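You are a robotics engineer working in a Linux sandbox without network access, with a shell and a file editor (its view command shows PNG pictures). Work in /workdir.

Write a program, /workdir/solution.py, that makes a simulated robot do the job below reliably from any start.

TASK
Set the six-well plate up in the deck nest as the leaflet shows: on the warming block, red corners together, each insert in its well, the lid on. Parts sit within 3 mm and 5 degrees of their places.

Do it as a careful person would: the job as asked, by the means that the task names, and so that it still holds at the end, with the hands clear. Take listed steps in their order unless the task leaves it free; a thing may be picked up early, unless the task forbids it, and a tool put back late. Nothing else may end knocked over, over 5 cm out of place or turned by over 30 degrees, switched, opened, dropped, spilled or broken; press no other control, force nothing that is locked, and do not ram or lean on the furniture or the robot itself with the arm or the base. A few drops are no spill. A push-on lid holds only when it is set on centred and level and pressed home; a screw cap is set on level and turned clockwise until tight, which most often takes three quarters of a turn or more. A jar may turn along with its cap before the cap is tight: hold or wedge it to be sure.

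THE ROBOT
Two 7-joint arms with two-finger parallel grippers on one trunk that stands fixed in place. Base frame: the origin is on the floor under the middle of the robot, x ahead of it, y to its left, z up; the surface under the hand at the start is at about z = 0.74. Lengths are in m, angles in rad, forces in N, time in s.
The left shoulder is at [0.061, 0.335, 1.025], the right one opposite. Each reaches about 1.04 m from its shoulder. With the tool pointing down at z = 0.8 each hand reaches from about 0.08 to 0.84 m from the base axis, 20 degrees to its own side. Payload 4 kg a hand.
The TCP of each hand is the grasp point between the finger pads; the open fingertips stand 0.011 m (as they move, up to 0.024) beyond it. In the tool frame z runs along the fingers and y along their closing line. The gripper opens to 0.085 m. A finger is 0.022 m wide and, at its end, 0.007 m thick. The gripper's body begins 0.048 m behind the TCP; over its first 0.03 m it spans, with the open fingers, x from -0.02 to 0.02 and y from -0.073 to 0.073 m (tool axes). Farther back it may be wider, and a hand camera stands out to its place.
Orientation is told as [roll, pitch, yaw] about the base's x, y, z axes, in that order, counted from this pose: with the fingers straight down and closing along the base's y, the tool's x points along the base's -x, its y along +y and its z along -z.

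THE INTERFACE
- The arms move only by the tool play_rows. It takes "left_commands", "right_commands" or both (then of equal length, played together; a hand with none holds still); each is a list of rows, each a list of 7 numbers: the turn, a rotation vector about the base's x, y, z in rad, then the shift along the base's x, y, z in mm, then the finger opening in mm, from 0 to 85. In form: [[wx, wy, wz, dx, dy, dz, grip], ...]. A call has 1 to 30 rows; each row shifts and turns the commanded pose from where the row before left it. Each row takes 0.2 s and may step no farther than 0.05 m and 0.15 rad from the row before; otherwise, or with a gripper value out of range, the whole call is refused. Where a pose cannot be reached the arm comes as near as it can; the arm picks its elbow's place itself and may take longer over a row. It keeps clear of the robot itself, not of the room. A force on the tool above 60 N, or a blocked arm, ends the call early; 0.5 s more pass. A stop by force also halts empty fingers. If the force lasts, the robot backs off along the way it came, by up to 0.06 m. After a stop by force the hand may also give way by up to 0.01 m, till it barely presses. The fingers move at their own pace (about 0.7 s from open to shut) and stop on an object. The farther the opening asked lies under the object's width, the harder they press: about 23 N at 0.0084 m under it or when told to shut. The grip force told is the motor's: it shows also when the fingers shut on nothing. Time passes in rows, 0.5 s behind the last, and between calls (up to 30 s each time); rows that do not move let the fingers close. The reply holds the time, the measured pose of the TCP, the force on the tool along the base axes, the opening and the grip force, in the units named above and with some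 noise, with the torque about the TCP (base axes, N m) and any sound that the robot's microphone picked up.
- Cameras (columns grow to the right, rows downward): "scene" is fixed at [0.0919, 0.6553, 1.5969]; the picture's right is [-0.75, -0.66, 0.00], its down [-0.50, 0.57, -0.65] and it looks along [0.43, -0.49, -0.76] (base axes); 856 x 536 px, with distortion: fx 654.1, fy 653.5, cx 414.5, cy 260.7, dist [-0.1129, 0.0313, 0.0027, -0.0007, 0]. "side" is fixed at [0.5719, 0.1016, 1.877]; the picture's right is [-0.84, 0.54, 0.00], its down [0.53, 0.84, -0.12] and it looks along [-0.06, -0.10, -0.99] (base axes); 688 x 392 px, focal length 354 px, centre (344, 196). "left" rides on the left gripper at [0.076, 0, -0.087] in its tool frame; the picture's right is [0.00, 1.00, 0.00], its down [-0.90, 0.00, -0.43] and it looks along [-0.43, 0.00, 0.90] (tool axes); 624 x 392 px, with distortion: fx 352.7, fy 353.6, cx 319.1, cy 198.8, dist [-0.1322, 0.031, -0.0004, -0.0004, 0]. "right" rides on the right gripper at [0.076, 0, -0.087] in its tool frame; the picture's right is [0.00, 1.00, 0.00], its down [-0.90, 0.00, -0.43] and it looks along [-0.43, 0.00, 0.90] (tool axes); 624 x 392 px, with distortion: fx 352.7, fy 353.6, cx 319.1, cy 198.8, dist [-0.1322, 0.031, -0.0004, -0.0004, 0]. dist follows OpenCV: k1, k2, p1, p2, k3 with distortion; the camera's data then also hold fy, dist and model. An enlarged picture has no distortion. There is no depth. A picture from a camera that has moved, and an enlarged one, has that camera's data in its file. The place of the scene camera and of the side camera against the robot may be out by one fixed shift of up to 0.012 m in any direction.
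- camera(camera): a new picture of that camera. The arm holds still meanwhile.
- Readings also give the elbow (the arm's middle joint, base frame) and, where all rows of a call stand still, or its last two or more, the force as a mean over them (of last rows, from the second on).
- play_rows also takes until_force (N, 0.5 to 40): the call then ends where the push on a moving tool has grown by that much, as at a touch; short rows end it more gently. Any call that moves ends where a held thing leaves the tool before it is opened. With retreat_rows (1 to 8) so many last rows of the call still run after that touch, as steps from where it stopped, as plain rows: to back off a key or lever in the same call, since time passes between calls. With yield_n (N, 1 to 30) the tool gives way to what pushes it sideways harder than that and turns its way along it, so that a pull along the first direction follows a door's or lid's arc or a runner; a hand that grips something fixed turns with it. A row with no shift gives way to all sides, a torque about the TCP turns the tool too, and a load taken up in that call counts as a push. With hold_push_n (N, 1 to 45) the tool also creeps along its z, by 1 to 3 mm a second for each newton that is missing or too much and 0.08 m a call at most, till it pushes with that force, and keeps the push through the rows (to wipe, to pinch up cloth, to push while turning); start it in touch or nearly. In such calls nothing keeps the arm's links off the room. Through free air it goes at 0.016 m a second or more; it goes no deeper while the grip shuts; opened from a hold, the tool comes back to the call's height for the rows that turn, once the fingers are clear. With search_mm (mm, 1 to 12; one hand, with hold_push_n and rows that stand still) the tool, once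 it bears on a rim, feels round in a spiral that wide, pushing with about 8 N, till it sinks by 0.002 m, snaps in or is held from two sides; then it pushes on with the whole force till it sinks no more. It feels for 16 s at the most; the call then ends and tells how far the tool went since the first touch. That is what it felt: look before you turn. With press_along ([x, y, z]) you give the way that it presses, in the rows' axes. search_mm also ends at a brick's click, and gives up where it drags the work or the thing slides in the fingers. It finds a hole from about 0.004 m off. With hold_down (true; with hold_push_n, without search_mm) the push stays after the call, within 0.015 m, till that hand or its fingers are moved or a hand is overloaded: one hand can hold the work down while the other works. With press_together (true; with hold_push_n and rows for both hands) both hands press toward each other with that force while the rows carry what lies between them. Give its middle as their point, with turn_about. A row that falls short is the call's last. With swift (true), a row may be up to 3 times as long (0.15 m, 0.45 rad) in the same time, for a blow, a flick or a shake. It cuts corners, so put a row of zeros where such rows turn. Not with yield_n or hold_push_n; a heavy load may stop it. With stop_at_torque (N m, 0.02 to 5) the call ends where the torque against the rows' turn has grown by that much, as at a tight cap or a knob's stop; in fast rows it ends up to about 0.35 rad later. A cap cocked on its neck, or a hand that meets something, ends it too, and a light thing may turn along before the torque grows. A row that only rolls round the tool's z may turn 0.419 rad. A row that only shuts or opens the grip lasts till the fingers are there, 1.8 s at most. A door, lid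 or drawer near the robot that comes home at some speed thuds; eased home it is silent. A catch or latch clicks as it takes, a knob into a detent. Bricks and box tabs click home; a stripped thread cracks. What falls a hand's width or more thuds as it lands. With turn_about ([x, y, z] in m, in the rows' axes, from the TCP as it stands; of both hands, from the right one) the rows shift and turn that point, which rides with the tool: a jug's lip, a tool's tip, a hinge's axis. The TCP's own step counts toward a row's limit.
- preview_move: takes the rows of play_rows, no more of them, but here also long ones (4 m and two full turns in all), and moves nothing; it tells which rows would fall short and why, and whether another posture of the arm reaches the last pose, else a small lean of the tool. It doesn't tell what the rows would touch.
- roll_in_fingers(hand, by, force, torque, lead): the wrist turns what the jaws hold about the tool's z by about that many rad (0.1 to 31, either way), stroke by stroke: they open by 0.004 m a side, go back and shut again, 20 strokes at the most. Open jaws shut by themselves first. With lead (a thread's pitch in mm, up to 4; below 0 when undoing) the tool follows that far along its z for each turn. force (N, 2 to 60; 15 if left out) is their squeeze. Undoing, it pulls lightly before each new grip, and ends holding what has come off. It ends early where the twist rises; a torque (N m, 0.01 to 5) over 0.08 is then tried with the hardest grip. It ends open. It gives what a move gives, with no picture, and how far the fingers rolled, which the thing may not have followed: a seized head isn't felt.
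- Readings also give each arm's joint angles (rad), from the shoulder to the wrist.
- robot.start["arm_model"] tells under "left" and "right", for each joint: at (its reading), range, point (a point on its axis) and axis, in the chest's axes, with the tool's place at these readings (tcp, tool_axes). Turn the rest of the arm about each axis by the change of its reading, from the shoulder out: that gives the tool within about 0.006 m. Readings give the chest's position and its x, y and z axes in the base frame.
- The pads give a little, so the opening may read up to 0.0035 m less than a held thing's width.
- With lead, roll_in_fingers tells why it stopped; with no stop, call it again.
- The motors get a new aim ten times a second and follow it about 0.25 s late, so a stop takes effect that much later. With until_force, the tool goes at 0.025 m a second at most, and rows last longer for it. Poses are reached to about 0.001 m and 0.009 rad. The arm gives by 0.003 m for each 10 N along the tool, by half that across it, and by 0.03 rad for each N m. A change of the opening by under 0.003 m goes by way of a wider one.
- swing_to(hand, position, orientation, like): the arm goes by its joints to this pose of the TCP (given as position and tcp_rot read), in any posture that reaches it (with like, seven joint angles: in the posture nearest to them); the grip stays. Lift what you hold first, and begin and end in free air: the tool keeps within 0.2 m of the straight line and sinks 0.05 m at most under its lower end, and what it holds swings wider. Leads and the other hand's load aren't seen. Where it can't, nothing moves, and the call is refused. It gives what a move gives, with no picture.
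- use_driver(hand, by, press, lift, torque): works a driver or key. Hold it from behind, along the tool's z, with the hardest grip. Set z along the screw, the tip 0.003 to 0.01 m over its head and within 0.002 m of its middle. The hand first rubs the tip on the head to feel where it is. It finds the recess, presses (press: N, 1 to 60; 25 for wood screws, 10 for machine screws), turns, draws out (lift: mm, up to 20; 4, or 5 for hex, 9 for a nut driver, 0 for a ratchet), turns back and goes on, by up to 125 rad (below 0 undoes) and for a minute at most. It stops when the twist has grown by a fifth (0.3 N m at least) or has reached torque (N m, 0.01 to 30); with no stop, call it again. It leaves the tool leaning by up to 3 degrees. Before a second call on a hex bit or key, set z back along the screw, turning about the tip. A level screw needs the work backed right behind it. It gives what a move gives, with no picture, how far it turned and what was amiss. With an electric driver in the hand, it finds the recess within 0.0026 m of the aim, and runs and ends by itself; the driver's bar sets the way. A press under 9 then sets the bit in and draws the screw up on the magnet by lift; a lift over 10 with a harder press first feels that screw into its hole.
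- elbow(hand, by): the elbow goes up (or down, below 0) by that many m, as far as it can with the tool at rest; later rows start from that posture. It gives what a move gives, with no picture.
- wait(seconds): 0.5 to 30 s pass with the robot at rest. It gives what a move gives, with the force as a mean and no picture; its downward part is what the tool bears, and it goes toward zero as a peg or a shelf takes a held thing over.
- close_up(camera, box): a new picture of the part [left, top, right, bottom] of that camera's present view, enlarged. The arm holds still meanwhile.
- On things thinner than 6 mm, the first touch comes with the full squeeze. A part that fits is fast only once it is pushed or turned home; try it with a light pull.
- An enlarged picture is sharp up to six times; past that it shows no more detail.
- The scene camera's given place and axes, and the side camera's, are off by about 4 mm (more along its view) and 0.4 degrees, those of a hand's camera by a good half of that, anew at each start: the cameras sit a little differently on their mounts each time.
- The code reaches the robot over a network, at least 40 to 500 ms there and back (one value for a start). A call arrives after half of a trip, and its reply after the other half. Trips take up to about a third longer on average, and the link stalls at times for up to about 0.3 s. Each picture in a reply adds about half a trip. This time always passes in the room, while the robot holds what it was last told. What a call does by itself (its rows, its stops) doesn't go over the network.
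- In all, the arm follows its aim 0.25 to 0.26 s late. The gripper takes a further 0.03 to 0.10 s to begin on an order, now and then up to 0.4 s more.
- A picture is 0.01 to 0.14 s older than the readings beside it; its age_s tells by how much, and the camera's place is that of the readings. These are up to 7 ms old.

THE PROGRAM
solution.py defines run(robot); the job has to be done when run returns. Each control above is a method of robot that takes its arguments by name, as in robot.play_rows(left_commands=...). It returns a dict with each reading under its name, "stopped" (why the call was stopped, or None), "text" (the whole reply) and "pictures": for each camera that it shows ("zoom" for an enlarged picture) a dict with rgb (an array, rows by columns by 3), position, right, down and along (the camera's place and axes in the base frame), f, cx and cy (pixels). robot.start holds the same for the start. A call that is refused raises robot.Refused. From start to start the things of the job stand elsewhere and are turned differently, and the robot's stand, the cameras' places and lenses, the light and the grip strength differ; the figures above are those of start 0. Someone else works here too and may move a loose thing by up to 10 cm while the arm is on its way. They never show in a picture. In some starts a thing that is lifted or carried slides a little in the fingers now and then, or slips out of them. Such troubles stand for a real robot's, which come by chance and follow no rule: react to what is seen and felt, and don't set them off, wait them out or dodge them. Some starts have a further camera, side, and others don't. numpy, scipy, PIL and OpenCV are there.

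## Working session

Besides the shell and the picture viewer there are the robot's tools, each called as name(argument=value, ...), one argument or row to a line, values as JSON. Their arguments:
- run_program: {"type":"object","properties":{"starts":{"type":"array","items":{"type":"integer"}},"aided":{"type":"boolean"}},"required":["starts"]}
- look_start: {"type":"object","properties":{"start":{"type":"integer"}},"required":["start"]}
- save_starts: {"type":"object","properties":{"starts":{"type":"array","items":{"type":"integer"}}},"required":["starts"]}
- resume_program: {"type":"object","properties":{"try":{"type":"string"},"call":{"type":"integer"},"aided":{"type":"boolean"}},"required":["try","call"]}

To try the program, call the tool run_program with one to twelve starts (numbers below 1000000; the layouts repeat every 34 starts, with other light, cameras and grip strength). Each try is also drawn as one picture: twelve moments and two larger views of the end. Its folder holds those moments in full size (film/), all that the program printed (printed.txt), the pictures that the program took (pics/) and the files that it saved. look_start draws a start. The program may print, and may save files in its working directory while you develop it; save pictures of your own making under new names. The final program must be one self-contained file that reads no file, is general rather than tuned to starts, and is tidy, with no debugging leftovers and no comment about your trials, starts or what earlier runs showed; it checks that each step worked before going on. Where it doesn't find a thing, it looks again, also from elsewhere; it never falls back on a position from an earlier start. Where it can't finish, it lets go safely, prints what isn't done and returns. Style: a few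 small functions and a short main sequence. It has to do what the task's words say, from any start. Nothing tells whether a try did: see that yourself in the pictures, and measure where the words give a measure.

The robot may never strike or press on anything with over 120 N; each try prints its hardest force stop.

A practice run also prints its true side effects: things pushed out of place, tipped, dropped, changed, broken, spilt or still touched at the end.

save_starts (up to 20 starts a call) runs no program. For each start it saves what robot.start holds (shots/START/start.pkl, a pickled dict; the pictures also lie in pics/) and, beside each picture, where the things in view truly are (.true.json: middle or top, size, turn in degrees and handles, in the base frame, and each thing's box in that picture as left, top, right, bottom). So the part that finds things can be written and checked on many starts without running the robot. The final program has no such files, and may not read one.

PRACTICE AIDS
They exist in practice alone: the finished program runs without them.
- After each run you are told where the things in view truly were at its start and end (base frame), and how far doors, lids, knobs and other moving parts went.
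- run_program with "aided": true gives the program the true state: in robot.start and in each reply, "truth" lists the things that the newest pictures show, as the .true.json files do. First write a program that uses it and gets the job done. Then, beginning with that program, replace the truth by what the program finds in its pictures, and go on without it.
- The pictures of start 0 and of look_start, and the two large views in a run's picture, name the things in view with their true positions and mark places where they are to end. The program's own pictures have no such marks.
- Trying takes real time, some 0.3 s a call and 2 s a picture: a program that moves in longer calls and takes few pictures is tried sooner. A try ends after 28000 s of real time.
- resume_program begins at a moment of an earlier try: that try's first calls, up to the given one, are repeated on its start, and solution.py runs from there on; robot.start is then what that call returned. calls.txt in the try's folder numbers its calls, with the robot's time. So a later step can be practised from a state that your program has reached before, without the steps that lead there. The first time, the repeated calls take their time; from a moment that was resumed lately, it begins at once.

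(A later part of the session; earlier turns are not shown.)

```bash
cd /workdir; ls; ls dev runs; wc -l dev/main.py; sed -n 1,330p dev/main.py
```

```text
dev
pics
runs
shots
solution.py
start0
dev:
__pycache__
a.png
b.png
c.png
calib.py
collect.py
d.png
dims.py
geo.py
lib0.py
main.py
mech.py
mont.py
off.py
pics.py
scene0.png
scene1.png
scene2.png
scene3.png
shapes.py
showpics.py
t1.py
t2.py
t3.py
t4.py
vis.py
wrap.py

runs:
003_start0
004_start1
005_start1
006_start1
007_start0
007_start1
007_start17
007_start19
007_start2
007_start21
007_start3
007_start5
008_start1
009_start1
009_start17
010_start1
900 dev/main.py
"""Sets the six-well plate up in the deck nest: warming block, plate, six inserts, lid.

Parts are found by fitting their edge models to pictures from the hand cameras.
Models are given in mm; frames are 4 x 4 matrices in m; a stance is a hand's [x, y, z, roll, pitch, yaw].
"""
import itertools
from dataclasses import dataclass, field
from functools import lru_cache

import cv2
import numpy as np
from scipy.ndimage import gaussian_filter, maximum_filter
from scipy.spatial import ConvexHull
from scipy.spatial.transform import Rotation

MM = 0.001


class Trouble(Exception):
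    """A step did not work."""


# ---------------------------------------------------------------- geometry

def pose(x=0.0, y=0.0, z=0.0, roll=0.0, pitch=0.0, yaw=0.0):
    frame = np.eye(4)
    frame[:3, :3] = Rotation.from_euler("xyz", [roll, pitch, yaw]).as_matrix()
    frame[:3, 3] = x, y, z
    return frame


def inverse(frame):
    return np.linalg.inv(frame)


def carry(frame, points):
    return np.asarray(points, float) @ frame[:3, :3].T + frame[:3, 3]


def unit(vectors):
    return vectors / (np.linalg.norm(vectors, axis=-1, keepdims=True) + 1e-12)


def apart(first, second):
    return np.linalg.norm(first[:3, 3] - second[:3, 3])


def raised(stance, height):
    return stance + [0, 0, height, 0, 0, 0]


def box(xs, ys, zs, fillet=0.0):
    corners = np.array(list(itertools.product(xs, ys, zs)), float)
    if not fillet:
        return corners
    ways = unit(np.array([w for w in itertools.product((0, 1, 2), repeat=3) if max(w) == 2], float))
    signs = np.sign(corners - corners.mean(0))
    return (corners[:, None] + signs[:, None] * fillet * (ways - 1)).reshape(-1, 3)


def ring(radius, z, x=0.0, y=0.0, sides=32):
    angles = np.linspace(0, 2 * np.pi, sides + 1)
    return np.c_[x + radius * np.cos(angles), y + radius * np.sin(angles), np.full(sides + 1, z)]


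def outline(quarter, z):
    """A closed line that is symmetric about x and y, from the corners in its first quarter."""
    half = quarter + [(x, -y) for x, y in quarter[::-1]]
    return np.array([(x, y, z) for x, y in half + [(-x, -y) for x, y in half] + half[:1]], float)


def mirrored(points, signs=((1, 1), (-1, 1), (1, -1), (-1, -1))):
    return [np.array(points, float) * [x, y, 1] for x, y in signs]


class Shape:
    """Convex solids and lines, with points spread along their edges. Undrawn solids have no such points."""

    def __init__(self, solids, lines=(), undrawn=(), step=2.0, opaque=True):
        self.opaque = opaque
        hulls = [ConvexHull(np.array(points) * MM) for points in [*solids, *undrawn]]
        self.faces = [np.unique(hull.equations.round(7), axis=0) for hull in hulls]
        self.corners = [hull.points[hull.vertices] for hull in hulls]
        self.low, self.high = np.concatenate(self.corners).min(0), np.concatenate(self.corners).max(0)
        edges = [[a * MM, b * MM, np.zeros(3), np.zeros(3)] for line in lines for a, b in zip(line, line[1:])]
        for hull in hulls[:len(solids)]:
            for i, j in ((i, j) for i, row in enumerate(hull.neighbors) for j in row if i < j):
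                if hull.equations[i, :3] @ hull.equations[j, :3] < 0.9999:
                    ends = hull.points[np.intersect1d(hull.simplices[i], hull.simplices[j])]
                    edges.append([*ends, hull.equations[i, :3], hull.equations[j, :3]])
        edges = np.array(edges)
        ends = np.cumsum(np.linalg.norm(edges[:, 1] - edges[:, 0], axis=1))
        along = np.arange(step * MM / 2, ends[-1], step * MM)
        index = np.searchsorted(ends, along)
        first, last, self.left, self.right = edges[index].transpose(1, 0, 2)
        self.tangents = unit(last - first)
        self.points = last - self.tangents * (ends[index] - along)[:, None]
        self.sharp = np.sum(self.left * self.right, 1) < 0.3

    def hides(self, points, eye):
        hidden = np.zeros(len(points), bool)
        for faces in self.faces:
            start = points @ faces[:, :3].T + faces[:, 3] + 0.05 * MM
            rate = (eye - points) @ faces[:, :3].T + 1e-12
            enter = np.where(rate < 0, -start / rate, 0).max(1)
            leave = np.where(rate > 0, -start / rate, 1).min(1)
            hidden |= np.maximum(enter, 0) < np.minimum(leave, 1)
        return hidden

    def seen_from(self, eye):
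        """The indices of the edge points that show as an edge from the eye."""
        left, right = (np.sum(normals * (eye - self.points), 1) >= 0 for normals in (self.left, self.right))
        index = np.flatnonzero((left != right) | (left & self.sharp))
        return index[~self.hides(self.points[index], eye)] if self.opaque else index

    def distance(self, points, far=0.03):
        """How near the points come to the solids: below 0 inside, `far` at the most."""
        points = points[np.all((points > self.low - far) & (points < self.high + far), 1)]
        return min((points @ faces[:, :3].T + faces[:, 3]).max(1).min(initial=far) for faces in self.faces)


# ---------------------------------------------------------------- the hand

FINGERS_DOWN = pose(pitch=np.pi)
CAMERA_MOUNT = pose(0.0755, 0, -0.0868, pitch=-0.445) @ pose(yaw=np.pi / 2)
WRIST_BACK, WRIST_REACH = 0.3095, 0.720
HOVER = 0.04


def tool_frame(stance):
    return pose(*stance) @ FINGERS_DOWN


def fingertip(gap):
    """How far the fingertips stand beyond the TCP (mm)."""
    return np.sqrt(57.0 ** 2 - (gap / 2 - 6) ** 2) - 32.9


def finger_solids(gap):
    half, tip = gap / 2, fingertip(gap)
    pad = box((-11, 11), (half, half + 7), (tip - 38, tip))
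    back = np.r_[box((-7, 7), (half + 5, half + 11), [tip - 10]), box((-8, 8), (half + 5, half + 15), [tip - 40])]
    knuckle = np.r_[box((-19, 19), (half + 3, half + 19), (tip - 38, tip - 50)), box((-19, 19), (6, 20), [-85])]
    link = np.r_[box((-14, 14), (half + 5, half + 31), (tip - 48, tip - 64)),
                 box((-14, 14), (20, half * 0.45 + 55), (-92, -78))]
    return [side for part in (pad, back, knuckle, link) for side in mirrored(part, ((1, 1), (1, -1)))]


@lru_cache(maxsize=None)
def hand_points(gap):
    wrist = np.r_[ring(48, -80, sides=12), ring(48, -330, sides=12)]
    camera = np.r_[box((45, 108), (-22, 22), (-72, -110)), box((45, 100), (-48, 48), (-150, -210))]
    plug = box((-68, -40), (-22, 22), (-85, -140))
    return np.r_[Shape(finger_solids(gap), step=5).points, Shape([wrist, camera, plug], step=12).points]


# ---------------------------------------------------------------- the parts

@dataclass(eq=False)
class Grip:
    frame: np.ndarray
    cost: float
    width: float
    wide: float
    loose: float


@dataclass(eq=False)
class Kind:
    shape: Shape
    turns: int = 1
    grips: list = field(default_factory=list)
    marks: np.ndarray = None
    good: float = 0.3


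@dataclass(eq=False)
class Thing:
    name: str
    kind: Kind
    tint: str = None
    base: "Thing" = None
    offset: np.ndarray = None
    frame: np.ndarray = None
    lost: bool = False
    seated: bool = False

    @property
    def seat(self):
        return self.base.frame @ self.offset


def grips(width, height, wide, loose, yaws=(0,), tilts=(0, 0.15, 0.3, 0.45, 0.6), cost=0.0):
    """Grips across `width` with the fingertips `height` above the part's foot; `wide` and `loose` are the
    openings to come and to leave with. A tilted pad takes the part nearer to its lower corner."""
    found = []
    for yaw, tilt in itertools.product(yaws, sorted({sign * tilt for tilt in tilts for sign in (1, -1)})):
        aside = np.clip(18 * tilt, -6, 6)
        touch = pose(z=(height + (11 - abs(aside)) * np.sin(abs(tilt))) * MM, pitch=tilt, yaw=yaw)
        found.append(Grip(touch @ pose(-aside * MM, 0, fingertip(width) * MM) @ FINGERS_DOWN,
                          cost + 2.5 * abs(tilt), width, wide, loose))
    return found


WELLS = [(39.12 * column, 19.56 * row) for row in (1, -1) for column in (-1, 0, 1)]
WELL_TINTS = ["blue", "yellow", "green", "green", "blue", "yellow"]
TINTS = {"red": (1, 0.2, 0.18), "blue": (0.1, 0.35, 1), "yellow": (1, 0.78, 0.1), "green": (0.2, 1, 0.4)}
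DECK_TOP, BLOCK_TOP, SKIRT_TOP, INSERT_FOOT = 46.0, 10.0, 5.5, 5.0

NEST = Kind(
    Shape([box((-99.7, 99.7), (-77.7, 77.7), (0, 7.4)), box((-75.8, 75.8), (-54.8, 54.8), (32.2, DECK_TOP), 3),
           *mirrored(np.r_[box((64.5, 72.5), (26.1, 51.4), (DECK_TOP, 58.5)), box((68, 72.5), (26.1, 51.4), [61])]),
           *mirrored(np.r_[box((45.1, 64.5), (43.5, 51.4), (DECK_TOP, 58.5)), box((45.1, 64.5), (47, 51.4), [61])])],
          step=2.5),
    marks=np.array([(-69, 31, 61), (-69, 39, 61), (-69, 47, 61), (-59, 48, 61), (-51, 48, 61)]))
BLOCK = Kind(
    Shape([], [outline([(20, 25), (20, 42.75), (64, 42.75)], z) for z in (0, BLOCK_TOP)],
          [box((-64, 64), (-25, 25), (0, BLOCK_TOP)), *mirrored(box((20, 64), (-42.75, 42.75), (0, BLOCK_TOP)))[:2]]),
    2, grips(50, 3, 66, 58, tilts=(0, 0.15, 0.3)))
PLATE = Kind(
    Shape([box((-64, 64), (-42.75, 42.75), (0, SKIRT_TOP)), box((-61.5, 61.5), (-40.25, 40.25), (SKIRT_TOP, 20))],
          [ring(17.7, 20, *well) for well in WELLS], step=2.5),
    1, grips(80.5, 7.5, 85, 85, (0, np.pi), (0, 0.15, 0.3)), np.array([(-59, 38, 20), (-56, 38, 20), (-59, 35, 20)]))
INSERT = Kind(
    Shape([np.r_[ring(12.25, 0), ring(16, 15)], np.r_[ring(18.75, 15), ring(18.75, 17)],
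           np.r_[ring(14.5, 17), ring(14.5, 26)]], [ring(12.85, 26)], step=1.5),
    24, grips(28.5, 18.3, 44, 34), ring(16.5, 17, sides=12))
LID = Kind(
    Shape([box((-21, 21), (-7, 7), (30, 47), 2)], [outline([(64.5, 43.5)], z) for z in (0, 32)],
          [box((-64.5, 64.5), (-43.5, 43.5), (0, 32))], opaque=False),
    2, grips(14, 34.5, 36, 26) + grips(42, 34.5, 60, 52, [np.pi / 2], cost=0.6))
LEAFLET = Kind(
    Shape([], [np.array([(-210, 42, 75), (-210, 0, 2), (210, 0, 2), (210, 42, 75)]),
               np.array([(-202, 42, 75), (-202, 4, 9), (202, 4, 9), (202, 42, 75)]), np.array([(0, 4, 9), (0, 42, 75)])],
          [np.r_[box((-212, 212), (-2, 200), [0]), box((-225, 225), (135, 200), [278])]], step=4, opaque=False))


# ---------------------------------------------------------------- seeing

class View:
    """A hand camera's picture. It follows later corrections of that camera's mount."""

    def __init__(self, arm, picture):
        self.arm, self.tool = arm, tool_frame(arm.stance)
        self.focal = np.array([picture["f"], picture.get("fy", picture["f"])])
        self.centre = np.array([picture["cx"], picture["cy"]])
        self.dist = np.array(picture.get("dist", np.zeros(5)), float)
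        self.rgb = cv2.GaussianBlur(picture["rgb"].astype(np.float32), (0, 0), 0.7)
        free = np.ones(self.rgb.shape[:2], np.uint8)
        for solid in finger_solids(arm.gap):
            corners = self.project(carry(inverse(arm.mount), solid * MM))
            cv2.fillConvexPoly(free, cv2.convexHull(corners.astype(np.int32)), 0)
        self.free = cv2.erode(free, np.ones((9, 9)), borderValue=0)
        self.white = np.median(self.rgb[self.free > 0], 0)

    @property
    def frame(self):
        return self.tool @ self.arm.mount

    def project(self, points):
        depth = np.maximum(points[..., 2], 1e-4)
        x, y = points[..., 0] / depth, points[..., 1] / depth
        k1, k2, p1, p2, k3 = self.dist.tolist()
        r2 = np.minimum(x * x + y * y, 2.5)
        gain = 1 + r2 * (k1 + r2 * (k2 + r2 * k3))
        u = x * gain + 2 * p1 * x * y + p2 * (r2 + 2 * x * x)
        v = y * gain + 2 * p2 * x * y + p1 * (r2 + 2 * y * y)
        return np.stack([u, v], -1) * self.focal + self.centre

    def pixels(self, points):
        return self.project(carry(inverse(self.frame), points))

    def sample(self, pixels):
        return cv2.remap(self.rgb, pixels.astype(np.float32), None, cv2.INTER_CUBIC, borderMode=cv2.BORDER_REPLICATE)

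    def shows(self, pixels):
        column, row = np.moveaxis(np.clip(pixels, 0, np.array(self.free.shape[::-1]) - 1).astype(int), -1, 0)
        return self.free[row, column] > 0

    def match(self, shape, frame, reach):
        """Pairs the shape's visible edge points with picture edges up to `reach` pixels away."""
        local = inverse(self.frame) @ frame
        index = shape.seen_from(inverse(local)[:3, 3])
        index = index[self.shows(self.project(carry(local, shape.points[index])))]
        points = shape.points[index]
        if not len(points):
            return points, np.zeros((0, 2)), np.zeros((0, 2)), np.zeros(0)
        pixels = self.project(carry(local, points))
        along = unit(self.project(carry(local, points + 1e-4 * shape.tangents[index])) - pixels)
        across = along[:, ::-1] * [1, -1]
        offsets = np.arange(-reach - 1, reach + 1.1, 0.5)
        line = pixels[:, None] + offsets[:, None] * across[:, None]
        profile = np.mean([self.sample(line + k * along[:, None]) for k in (-2, -1, 0, 1, 2)], 0)
        slope = np.linalg.norm(profile[:, 2:] - profile[:, :-2], axis=2)
        before, middle, after = slope[:, :-2], slope[:, 1:-1], slope[:, 2:]
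        strength = np.where((middle >= before) & (middle > after), middle ** 2 / (middle ** 2 + 4.0 ** 2), 0)
        best = np.argmax(strength * middle ** 0.3 * np.exp(-(offsets[2:-2] / reach) ** 2), 1)
        before, middle, after, strength = (a[np.arange(len(best)), best] for a in (before, middle, after, strength))
        shift = offsets[2:-2][best] + np.clip(0.25 * (after - before) / (2 * middle - before - after + 1e-9), -0.3, 0.3)
        return points, pixels + shift[:, None] * across, across, strength


def fit(shape, views, place, slack, reaches):
    """Draws the shape onto the pictures' edges. place(change, view) is its frame, and slack tells how far each
    number of change may plausibly go. Returns the share of its edges that were found, and the change."""
    slack = np.asarray(slack, float)
    change = np.zeros(len(slack))
    for reach in reaches:
        matches = [view.match(shape, place(change, view), reach) for view in views]
        strength = np.concatenate([match[3] for match in matches])

        def misses(change):
            return np.concatenate([np.sum((view.pixels(carry(place(change, view), points)) - pixels) * across, 1)
                                   for view, (points, pixels, across, _) in zip(views, matches)])

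        miss = misses(change)
        slopes = np.array([(misses(change + step) - miss) * 1e3 for step in np.diag(slack) * 1e-3]).T
        step = np.zeros(len(slack))
        for _ in range(6):
            weight = strength / (1 + ((miss + slopes @ step) / (0.3 * reach)) ** 2) ** 2 / (0.5 * reach) ** 2
            normal = slopes.T * weight @ slopes + np.eye(len(slack))
            step = -np.linalg.solve(normal, slopes.T * weight @ miss + change / slack)
        change += step * slack
    miss = misses(change)
    return np.sum(strength * np.exp(-(miss / 0.8) ** 2)) / max(len(miss), 60), change


RESTING = (8 * MM, 8 * MM, 0.3 * MM, 0.001, 0.001, 0.1)
FREE = (5 * MM, 5 * MM, 5 * MM, 0.05, 0.05, 0.05)
```

```bash
cd /workdir; sed -n 331,620p dev/main.py
```

```text
def refine(kind, frame, views, slack=RESTING, reaches=(6, 4, 2.5, 1.5, 1.5)):
    """The score and the frame of a part near `frame`, from the nearest views that show it."""
    views = [view for view in views if view.shows(view.pixels(carry(frame, kind.shape.points))).mean() > 0.5]
    views = sorted(views, key=lambda view: apart(view.frame, frame))[:4]
    if not views:
        return 0.0, frame
    middle = pose(*frame[:3, 3])

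    def place(change, _):
        return middle @ pose(*change) @ inverse(middle) @ frame

    score, change = fit(kind.shape, views, place, slack, reaches)
    return score, place(change, None)


def has_tint(thing, frame, views):
    """Whether the part's coloured marks show where that frame has them."""
    if not thing.tint:
        return True
    wanted, hits = np.array(TINTS[thing.tint]), []
    for view in views:
        pixels = view.pixels(carry(frame, thing.kind.marks * MM))
        colours = (view.sample(pixels[None])[0] / view.white)[view.shows(pixels)]
        alike = unit(colours - colours.mean(1, keepdims=True)) @ unit(wanted - wanted.mean())
        hits += list((alike > 0.9) & (np.ptp(colours, axis=1) > 0.25 * colours.max(1)))
    return sum(hits) > 0.4 * len(hits)


CELL = 2 * MM


def grid_over(area):
    (x0, x1), (y0, y1) = area
    return np.stack(np.meshgrid(np.arange(x0, x1, CELL), np.arange(y0, y1, CELL), [0.0], indexing="ij"), -1)[:, :, 0]


def edge_map(views, grid):
    """Edge directions at the grid's points, as complex numbers of twice their angle; NaN where no view shows."""
    total, count = np.zeros(grid.shape[:2], np.complex64), np.zeros(grid.shape[:2], np.float32)
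    for view in views:
        pixels = view.pixels(grid)
        shown = view.shows(pixels)
        along_x, along_y = np.gradient(view.sample(pixels), axis=(0, 1))
        slope = np.sum((along_x + 1j * along_y) ** 2, 2)
        total += shown * slope / (np.abs(slope) + 5.0 ** 2)
        count += shown
    return total / np.maximum(count, 1), count > 0


def likely_frames(kind, views, area, rest, yaws, count):
    """Slides the part's edges, as seen from above in the frame `rest`, over the area. The best places first."""
    grid, shape = grid_over(area), kind.shape
    index = shape.seen_from(carry(inverse(rest), rest[:3, 3] + [0, 0, 0.4]))
    index = index[::len(index) // 130 + 1]
    points, normals = carry(rest, shape.points[index]), shape.tangents[index] @ rest[:2, :3].T @ [1j, -1]
    levels = np.round((points[:, 2] - points[:, 2].max()) / (7 * MM))
    margin, (rows, columns) = int(np.hypot(*points[:, :2].T).max() / CELL) + 2, grid.shape[:2]
    scores = np.zeros((len(yaws), rows, columns), np.float32)
    for chosen in (levels == level for level in np.unique(levels)):
        edges = edge_map(views, grid + [0, 0, points[chosen, 2].mean()])[0]
        edges = np.pad(gaussian_filter(edges, 0.8), margin)
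        for score, turn in zip(scores, np.exp(1j * np.array(yaws))):
            for shift, normal in zip(points[chosen, :2] @ [1, 1j] * turn / CELL, normals[chosen] * turn):
                i, j = margin + round(shift.real), margin + round(shift.imag)
                score += (edges[i:i + rows, j:j + columns] * complex(normal.conjugate() ** 2)).real
    best = scores.max(0)
    peaks = sorted(zip(*np.nonzero((best == maximum_filter(best, 11)) & (best > 0))), key=lambda peak: -best[peak])
    return [pose(*grid[i, j], yaw=yaws[scores[:, i, j].argmax()]) @ rest for i, j in peaks[:count]]


def spot(kind, views, area, rest, yaws, count):
    """The frames in which the pictures bear such a part out, the best first."""
    fitted = [refine(kind, frame, views) for frame in likely_frames(kind, views, area, rest, yaws, count)]
    return [frame for score, frame in sorted(fitted, key=lambda pair: -pair[0]) if score > kind.good]


# ---------------------------------------------------------------- the arms

class Arm:
    def __init__(self, robot, side):
        self.robot, self.side, self.sign = robot, side, 1 if side == "left" else -1
        self.shoulder = np.array(robot.start["chest position"]) + [0.061, self.sign * 0.335, 0]
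        self.home = np.array([0.32, self.sign * 0.46, 1.06, 0, 0, self.sign * 1.4])
        self.mount, self.opening = CAMERA_MOUNT, 85
        self.load = self.grip = self.held = None
        self.note(robot.start)

    def bearing(self, stance):
        return np.arctan2(stance[1] - self.shoulder[1], stance[0] - self.shoulder[0])

    def unwound(self, stance, roll=0.0):
        """The stance with its yaw within half a turn of where the last joint reads `roll`."""
        near = self.bearing(stance) + self.sign * (np.pi - roll)
        return np.r_[stance[:5], near + (stance[5] - near + np.pi) % (2 * np.pi) - np.pi]

    def stance_for(self, tool):
        return self.unwound(np.r_[tool[:3, 3], Rotation.from_matrix((tool @ FINGERS_DOWN)[:3, :3]).as_euler("xyz")])

    def twist(self, stance):
        return abs(stance[5] - self.bearing(stance) - self.sign * np.pi)

    def reaches(self, stance):
        wrist = carry(tool_frame(stance), [0, 0, -WRIST_BACK])
        return (np.linalg.norm(wrist - self.shoulder) < WRIST_REACH and self.twist(stance) < 2.9
                and self.sign * wrist[1] > -0.17)

    def note(self, reply):
        position, turn, angles, gap = (reply[f"{self.side}_{name}"]
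                                       for name in ("position", "tcp_rot", "joint angles", "finger_gap"))
        self.stance, self.gap = self.unwound(np.r_[position, turn], angles[6]), gap / MM
        if self.load and self.gap < self.grip.width - 6:
            lost, self.load = self.load, None
            lost.frame = tool_frame(self.stance) @ self.held
            raise Trouble(f"the {lost.name} slipped out of the fingers")

    def play(self, rows, **options):
        reply = self.robot.play_rows(**{f"{self.side}_commands": rows}, **options)
        self.note(reply)
        return reply["stopped"]

    def move(self, *path, pace=1.0, **options):
        """Eases from stance to stance. Tells whether a touch stopped it."""
        stances = [self.stance]
        for goal in path:
            way = goal - stances[-1]
            share = np.linspace(0, 1, int(max(np.linalg.norm(way[:3]) / 0.028, np.abs(way[3:]).sum() / 0.09) / pace) + 2)
            stances += list(stances[-1] + (share * share * (3 - 2 * share))[1:, None] * way)
        stances = np.array(stances)
        turns = Rotation.from_euler("xyz", stances[:, 3:])
        rows = np.c_[(turns[1:] * turns[:-1].inv()).as_rotvec(), np.diff(stances[:, :3], axis=0) / MM,
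                     np.full(len(stances) - 1, self.opening)].tolist()
        return any(self.play(rows[first:first + 30], **options) for first in range(0, len(rows), 30))

    def creep(self, goal, play=0.6 * MM):
        """Goes down to the goal in short steps, each once the hand is back in line. Tells whether it touched."""
        for tries in range(45):
            miss = goal - self.stance
            in_line = np.hypot(*miss[:2]) + 0.04 * np.abs(miss[3:]).max() < (play + 0.25 * MM) * (1 + tries / 25)
            if in_line and abs(miss[2]) < 0.7 * MM:
                return False
            step = 8 * MM if in_line else 0
            if self.move(raised(goal, max(-miss[2] - step, 0)), pace=0.15, until_force=3.5):
                return True
        raise Trouble(f"the {self.side} arm does not come to rest on its aim")

    def open(self, opening):
        self.opening = opening
        self.play([[0, 0, 0, 0, 0, 0, opening]])

    def look(self):
        self.note(self.robot.wait(seconds=0.5))
        return View(self, self.robot.camera(camera=self.side)["pictures"][self.side])


# ---------------------------------------------------------------- the bench

class Bench:
    """What is known of the things on the table, and the ways between them."""

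    def __init__(self, robot):
        self.arms = [Arm(robot, "left"), Arm(robot, "right")]
        self.table = 0.74
        self.views, self.boards = [], []
        self.dice, self.doubt = np.random.default_rng(0), 0.0
        self.nest = Thing("deck nest", NEST, "red")
        block = Thing("warming block", BLOCK, None, self.nest, pose(z=DECK_TOP * MM))
        plate = Thing("plate", PLATE, "red", self.nest, pose(z=(DECK_TOP + BLOCK_TOP) * MM))
        inserts = [Thing(f"{tint} insert", INSERT, tint, plate, pose(x * MM, y * MM, INSERT_FOOT * MM))
                   for wanted in ("blue", "yellow", "green") for (x, y), tint in zip(WELLS, WELL_TINTS) if tint == wanted]
        self.parts = [block, plate, *inserts, Thing("lid", LID, None, plate, pose(z=SKIRT_TOP * MM))]

    def nearest_arm(self, point):
        return min(self.arms, key=lambda arm: np.linalg.norm(arm.shoulder - point))

    def others(self, thing):
        return [other for other in [self.nest, *self.boards, *self.parts] if other is not thing and other.frame is not None]

    def gaps(self, points, but=None):
        """How near the points come to each known thing."""
        return np.array([0.03] + [other.kind.shape.distance(carry(inverse(other.frame), points))
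                                  for other in self.others(but)])

    def room(self, arm, stance):
        """The least distance of the hand and its load from everything else."""
        points = hand_points(round(arm.grip.width if arm.load else arm.opening))
        if arm.load:
            points = np.r_[points, carry(arm.held, arm.load.kind.shape.points)]
        points = carry(tool_frame(stance), points)
        return min(self.gaps(points, arm.load).min(), points[:, 2].min() - self.table)

    def route(self, arm, goal):
        """The lowest way to the goal that keeps clear of everything, if need be drawn back toward the robot."""
        start = arm.stance
        wanted = min(0.02, 0.7 * self.room(arm, start), 0.7 * self.room(arm, goal))
        for lift, front in sorted(itertools.product((0, 0.025, 0.05, 0.09, 0.15), (1.0, 0.65, 0.5)),
                                  key=lambda way: way[0] - 0.15 * way[1]):
            top = max(start[2], goal[2]) + lift
            path = [start, *(self.drawn_in(arm, np.r_[min(end[0], front), end[1], top, end[3:]]) for end in (start, goal)), goal]
            stances = (stance for first, last in zip(path, path[1:]) for stance in np.linspace(
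                first, last, int(np.abs((last - first) * [70, 70, 70, 8, 8, 8]).max()) + 2))
            if all(self.room(arm, stance) >= wanted for stance in stances):
                return [last for first, last in zip(path, path[1:]) if np.abs(last - first).max() > 0.5 * MM]
        raise Trouble(f"the {arm.side} arm has no clear way")

    @staticmethod
    def drawn_in(arm, stance):
        offset = carry(tool_frame(stance), [0, 0, -WRIST_BACK]) - arm.shoulder
        excess = np.hypot(*offset[:2]) - np.sqrt(WRIST_REACH ** 2 - offset[2] ** 2)
        return stance - np.r_[max(excess, 0) * unit(offset[:2]), 0, 0, 0, 0]

    def travel(self, arm, goal):
        for other in self.arms:
            if other is not arm and np.abs(other.stance - other.home)[:3].max() > 0.03:
                other.move(*self.route(other, other.home))
        if arm.move(*self.route(arm, goal), pace=0.7 if arm.load else 1.0):
            raise Trouble(f"the {arm.side} arm was stopped on its way")

    def look_from(self, arm, stance):
        self.travel(arm, stance)
        self.views.append(arm.look())
        return self.views[-1]

    def vantage(self, arm, point, distance, yaw, lean=0.0, aside=0.0):
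        """The stance, leaning as little as will do, that shows the point above the fingers; None if there is none."""
        outward = unit((point - arm.shoulder)[:2])
        for lean in np.arange(lean, 0.8, 0.05):
            tool = pose(yaw=yaw) @ FINGERS_DOWN
            tool[:3, :3] = Rotation.from_rotvec([outward[1] * lean, -outward[0] * lean, 0]).as_matrix() @ tool[:3, :3]
            tool[:3, 3] = point - carry(tool @ CAMERA_MOUNT, unit(np.array([aside, -0.2, 1])) * distance)
            stance = arm.stance_for(tool)
            if arm.reaches(stance) and self.room(arm, stance) > 0.015:
                return stance
        return None


# ---------------------------------------------------------------- finding things

WHOLE_TABLE = ((0.2, 1.05), (-0.62, 0.62))
SURVEYS = [[(0.42, 0.22, 1.09, 0, 0.17, 0.15), (0.59, 0.22, 1.07, 0, 0.15, 0.15), (0.60, 0.22, 1.07, 0, -0.25, 0.15)],
           [(0.55, 0.05, 1.07, 0, 0.05, 0.15), (0.62, 0.03, 1.06, 0, -0.3, 0.1), (0.58, 0.36, 1.08, 0, 0, 1.57),
            (0.45, 0.30, 1.08, 0, 0.3, 1.57)]]
CALIBRATION = [(0.30, 0.2, 0.35, 0.3), (0.22, 0.2, 0, -0.25), (0.19, 1.57, 0, 0), (0.32, 1.57, 0.4, -0.3),
               (0.25, 3.14, 0, 0.25), (0.19, 4.71, 0, 0)]


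def survey(bench, stances):
    return [bench.look_from(arm, np.array(stance) * [1, arm.sign, 1, 1, 1, arm.sign])
            for arm in bench.arms for stance in stances]


def identify(bench, things, views, area, rest):
    """Gives each of these like things a frame that the pictures bear out and no other thing takes up."""
    kind = things[0].kind
    yaws = np.arange(0, min(np.pi, 2 * np.pi / kind.turns), 0.09)
    for frame in spot(kind, views, area, rest, yaws, 18 if kind is INSERT else 6):
        for thing, turned in itertools.product(things, (frame, frame @ pose(yaw=np.pi))):
            taken = bench.gaps(carry(turned, kind.shape.points)).min() < -4 * MM or any(
                apart(other.frame, turned) < 0.015 for other in bench.others(thing) if other.kind is kind)
            if thing.frame is None and not taken and has_tint(thing, turned, views):
                thing.frame = turned


def find_boards(bench):
    bench.boards = []
    yaws = np.arange(-0.25, 0.26, 0.03) - np.pi / 2
    for frame in spot(LEAFLET, bench.views, ((0.6, 1.05), (-0.9, 0.6)), pose(z=bench.table), yaws, 8):
        if all(abs(board.frame[1, 3] - frame[1, 3]) > 0.42 for board in bench.boards):
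            bench.boards.append(Thing("leaflet", LEAFLET, frame=frame))


def find_nest(bench):
    for stances in SURVEYS:
        survey(bench, stances)
        identify(bench, [bench.nest], bench.views, WHOLE_TABLE, pose(z=bench.table))
        if bench.nest.frame is not None:
            return find_boards(bench)
    raise Trouble("the deck nest is not to be seen")


def touch_deck(bench):
    """Takes the table's height from a light touch on the nest's deck."""
    deck = bench.nest.frame @ pose(z=(DECK_TOP + fingertip(20)) * MM)
    arm = bench.nearest_arm(deck[:3, 3])
    goal = arm.stance_for(deck @ FINGERS_DOWN)
    arm.opening = 20
    bench.travel(arm, raised(goal, 0.025))
    if not arm.creep(raised(goal, -0.02), play=2 * MM):
        raise Trouble("the deck of the nest is not to be felt")
    bench.table = bench.nest.frame[2, 3] = bench.table + arm.stance[2] - goal[2] - 0.1 * MM
```

```bash
cd /workdir; sed -n 621,1100p dev/main.py
```

```text
    arm.move(raised(goal, 0.06))
    arm.opening = 85


def calibrate(bench):
    """Works out the nest's place and both cameras' mounts together, from pictures all round the nest."""
    nest = bench.nest.frame
    for arm, (distance, yaw, lean, aside) in itertools.product(bench.arms[::-1], CALIBRATION):
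        stance = bench.vantage(arm, carry(nest, [0, 0, DECK_TOP * MM]), distance, arm.sign * yaw, lean, aside)
        if stance is not None:
            bench.look_from(arm, stance)
    touch_deck(bench)

    def place(change, view):
        mount = pose(*change.reshape(3, 6)[bench.arms.index(view.arm)])
        return view.frame @ inverse(mount) @ inverse(view.frame) @ nest @ pose(*change[12:])

    slack = ([3 * MM] * 3 + [0.007] * 3) * 2 + [0.01, 0.01, 0.02 * MM, 1e-4, 1e-4, 0.05]
    score, change = fit(NEST.shape, bench.views, place, slack, (12, 8, 5, 3, 2, 1.5, 1.5))
    if score < NEST.good:
        raise Trouble("the hand cameras do not agree on the nest")
    bench.nest.frame = nest @ pose(*change[12:])
    for arm, mount in zip(bench.arms, change.reshape(3, 6)):
        arm.mount = arm.mount @ pose(*mount)


def find_parts(bench):
    for kind in (PLATE, INSERT, BLOCK, LID):
        missing = [thing for thing in bench.parts if thing.kind is kind and thing.frame is None]
        if missing:
            identify(bench, missing, bench.views, WHOLE_TABLE, pose(z=bench.table))


def look_at(bench, point, distance, yaws):
    arm = bench.nearest_arm(point)
    stances = [bench.vantage(arm, point, distance, arm.sign * yaw) for yaw in yaws]
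    return [bench.look_from(arm, stance) for stance in stances if stance is not None]


def rests(bench, thing):
    """The heights and attitudes in which a part may have come to rest."""
    return [pose(z=bench.table), pose(z=thing.seat[2, 3])]


def find(bench, thing):
    """Looks for a part round where it was last, then over the whole table."""
    last, thing.frame = thing.frame, None
    for stances in [None] * (last is not None) + SURVEYS:
        if stances:
            views, area = survey(bench, stances), WHOLE_TABLE
        else:
            views = look_at(bench, np.r_[last[:2, 3], bench.table], 0.38, (1.9, 0.6))
            area = last[:2, 3:] + [-0.22, 0.22]
        for rest in rests(bench, thing):
            identify(bench, [thing], views, area, rest)
            if thing.frame is not None:
                thing.lost = False
                return
    raise Trouble(f"the {thing.name} is not to be seen")


def measure(thing, frame, views, slack):
    """The part's frame if the pictures show it near that one, else None."""
    seeds = [pose(x * MM, y * MM) @ frame for x, y in ((0, 0), (2, 0), (-2, 0), (0, 2), (0, -2))]
    score, frame = max((refine(thing.kind, seed, views, slack) for seed in seeds), key=lambda pair: pair[0])
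    return frame if score > thing.kind.good and has_tint(thing, frame, views) else None


def measure_load(arm):
    """Finds how the part now lies between the pads; it may have slid and swung. Returns how far it had moved."""
    view, thing, pads = arm.look(), arm.load, pose(z=fingertip(arm.grip.width) * MM - 4 * MM)
    fitted = []
    for x, z, pitch in itertools.product((0, 5 * MM, -5 * MM), (0, 4 * MM), (0, 0.12, -0.12)):
        def place(change, _, seed=np.array([x, 0, z, 0, pitch, 0])):
            return view.tool @ pads @ pose(*seed + change) @ inverse(pads) @ arm.held

        score, change = fit(thing.kind.shape, [view], place, (4 * MM, MM, 3 * MM, 0.005, 0.05, 0.02), (14, 8, 4, 2.5, 2))
        fitted.append((score, place(change, view)))
    score, frame = max(fitted, key=lambda pair: pair[0])
    if score < thing.kind.good:
        raise Trouble(f"the {thing.name} is not to be made out in the fingers")
    shift = mismatch(thing, frame, view.tool @ arm.held)
    arm.held = inverse(view.tool) @ frame
    return shift


def mismatch(thing, first, second):
    """How far the part's edges lie apart between two frames, but for turns that leave it looking the same."""
    points = thing.kind.shape.points
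    return min(np.linalg.norm(carry(first @ turn, points) - carry(second, points), axis=1).max()
               for turn in turns(thing.kind, 15 if thing.kind is INSERT else 1))


def turns(kind, finer=1):
    return [pose(yaw=yaw) for yaw in np.linspace(0, 2 * np.pi, kind.turns * finer, endpoint=False)]


# ---------------------------------------------------------------- planning

@dataclass
class Plan:
    cost: float
    arm: Arm = None
    grip: Grip = None
    stance: np.ndarray = None
    target: np.ndarray = None


def best_stance(bench, arm, thing, frame, hold, opening, yaw):
    """The cost and the stance for holding the part in that frame, with the tool at `hold` on it."""
    best = np.inf, None
    for turn in turns(thing.kind):
        stance = arm.stance_for(frame @ turn @ hold)
        if arm.reaches(stance) and arm.reaches(raised(stance, HOVER)):
            points = carry(tool_frame(stance), hand_points(opening))
            gaps = bench.gaps(points, thing) / MM
            if gaps.min() > 0.5 and points[:, 2].min() > bench.table:
                cost = (np.sum(2 / (gaps + 0.5) - 2 / 30.5) + 0.04 * abs(stance[5] - yaw)
                        + max(arm.twist(stance) - 2.2, 0) + bench.doubt * bench.dice.random())
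                best = min(best, (cost, stance), key=lambda pair: pair[0])
    return best


def plan_move(bench, thing, source, target):
    """The best hand and grip to bring a part from one frame to another in one go."""
    best = Plan(np.inf)
    for grip, arm in itertools.product(sorted(thing.kind.grips, key=lambda grip: grip.cost), bench.arms):
        if grip.cost < best.cost:
            taking, stance = best_stance(bench, arm, thing, source, grip.frame, grip.wide, arm.stance[5])
            if stance is not None:
                cost = grip.cost + taking + best_stance(bench, arm, thing, target, grip.frame, grip.loose, stance[5])[0]
                best = min(best, Plan(cost, arm, grip, stance, target), key=lambda plan: plan.cost)
    return best


def free_spots(bench, thing, source, arms):
    """Clear places on the table within easy reach of these arms, the nearest to the part's way first."""
    yaw = np.arctan2(source[1, 0], source[0, 0])
    spots = [pose(x, y, bench.table, yaw=yaw) for x in np.arange(0.36, 0.7, 0.025) for y in np.arange(-0.28, 0.29, 0.025)]
    for spot in sorted(spots, key=lambda spot: apart(spot, source) + apart(spot, thing.seat)):
        if (all(arm.reaches(arm.unwound(np.r_[spot[:2, 3], bench.table + 0.2, 0, 0, np.pi])) for arm in arms)
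                and bench.gaps(carry(spot, thing.kind.shape.points), thing).min() >= 0.03):
            yield spot


def plan_next(bench, thing):
    """Straight to the seat, or, where no good grip serves both ends, first to a place in between."""
    direct = plan_move(bench, thing, thing.frame, thing.seat)
    if direct.grip and not direct.grip.cost:
        return direct
    arms = [bench.nearest_arm(frame[:3, 3]) for frame in (thing.frame, thing.seat)]
    for spot in itertools.islice(free_spots(bench, thing, thing.frame, arms), 0, 16, 3):
        first = plan_move(bench, thing, thing.frame, spot)
        if first.cost + plan_move(bench, thing, spot, thing.seat).cost + 0.5 < direct.cost:
            return first
    if not direct.grip:
        raise Trouble(f"no hand can get at the {thing.name}")
    return direct


# ---------------------------------------------------------------- handling

def pick(bench, thing, plan):
    arm, grip, expected = plan.arm, plan.grip, thing.frame
    arm.opening = grip.wide
    frame = measure(thing, expected, [bench.look_from(arm, raised(plan.stance, HOVER))], RESTING)
    if frame is None:
        raise Trouble(f"the {thing.name} is no longer where it was")
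    thing.frame = frame
    if arm.creep(arm.stance_for(frame @ inverse(expected) @ tool_frame(plan.stance))):
        raise Trouble(f"the fingers met something beside the {thing.name}")
    arm.open(0)
    if abs(arm.gap - grip.width) > 3.5:
        arm.open(grip.wide)
        raise Trouble(f"the fingers did not get the {thing.name}")
    arm.load, arm.grip, arm.held = thing, grip, inverse(tool_frame(arm.stance)) @ frame
    arm.move(raised(arm.stance, HOVER), pace=0.3)


def aim(bench, arm, target):
    stance = best_stance(bench, arm, arm.load, target, inverse(arm.held), arm.grip.loose, arm.stance[5])[1]
    if stance is None:
        raise Trouble(f"the {arm.load.name} cannot be set down as it is held")
    return stance


NUDGES = [(0, 0), (0, 0), (0.8, 0), (-0.8, 0), (0, 0.8), (0, -0.8)]


def put(bench, arm, target):
    """Lowers the load till it touches, and lets go only if it then stands at the target's height."""
    for x, y in NUDGES:
        for _ in range(3):
            bench.travel(arm, raised(aim(bench, arm, target), HOVER))
            if measure_load(arm) < 4 * MM:
                break
        goal = aim(bench, arm, pose(x * MM, y * MM) @ target)
        for _ in range(3):
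            touched = arm.creep(raised(goal, -3 * MM))
            if touched and arm.stance[2] - goal[2] < 1.5 * MM:
                return let_go(arm)
            arm.move(raised(arm.stance, 3 * MM))
        arm.move(raised(goal, HOVER), pace=0.3)
    raise Trouble(f"the {arm.load.name} does not go home")


def let_go(arm):
    thing, arm.load = arm.load, None
    thing.frame = tool_frame(arm.stance) @ arm.held
    arm.open(arm.grip.loose)
    arm.move(raised(arm.stance, 0.012), pace=0.1)
    arm.move(raised(arm.stance, HOVER))


def inspect(bench, arm, thing):
    """Looks whether the part, and those like it that were placed before, sit in their seats."""
    arm.opening = 85
    views = [bench.look_from(arm, bench.drawn_in(arm, raised(arm.stance, 0.04)))]
    for other in bench.parts:
        if other is thing or other.seated and other.kind is thing.kind:
            frame = measure(other, other.seat, views, FREE)
            other.seated = frame is not None and mismatch(other, frame, other.seat) < 3 * MM
            other.lost = not other.seated
    if thing.seated and thing.kind is PLATE:
        thing.frame = refine(PLATE, thing.seat, views)[1]


def recover(bench):
    """Sets down whatever is held and lifts the hands."""
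    for arm in bench.arms:
        if arm.load:
            source = tool_frame(arm.stance) @ arm.held
            put(bench, arm, next(free_spots(bench, arm.load, source, [arm])))
        if arm.stance[2] < bench.table + 0.16:
            arm.move(raised(arm.stance, HOVER), pace=0.3)
        arm.opening = 85


def advance(bench, thing):
    """One move of a part toward its seat."""
    if thing.frame is None or thing.lost:
        find(bench, thing)
    plan = plan_next(bench, thing)
    thing.lost = True
    pick(bench, thing, plan)
    put(bench, plan.arm, plan.target)
    thing.lost = False
    if apart(plan.target, thing.seat) < MM:
        inspect(bench, plan.arm, thing)
    else:
        thing.frame = plan.target


def assemble(bench):
    for _ in range(30):
        thing = next((thing for thing in bench.parts if not thing.seated), None)
        if thing is None:
            return
        try:
            advance(bench, thing)
            bench.doubt = 0.0
        except Trouble as trouble:
            print(f"Trying again: {trouble}.")
            bench.doubt += 0.2
            recover(bench)


def run(robot):
    bench = Bench(robot)
    try:
        find_nest(bench)
        calibrate(bench)
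        find_parts(bench)
        assemble(bench)
    except (Trouble, robot.Refused) as trouble:
        print(f"Stopping: {trouble}.")
    for arm in bench.arms:
        bench.travel(arm, arm.home)
    undone = [thing.name for thing in bench.parts if not thing.seated]
    print("Not in place: " + ", ".join(undone) if undone else "The plate is set up.")
```

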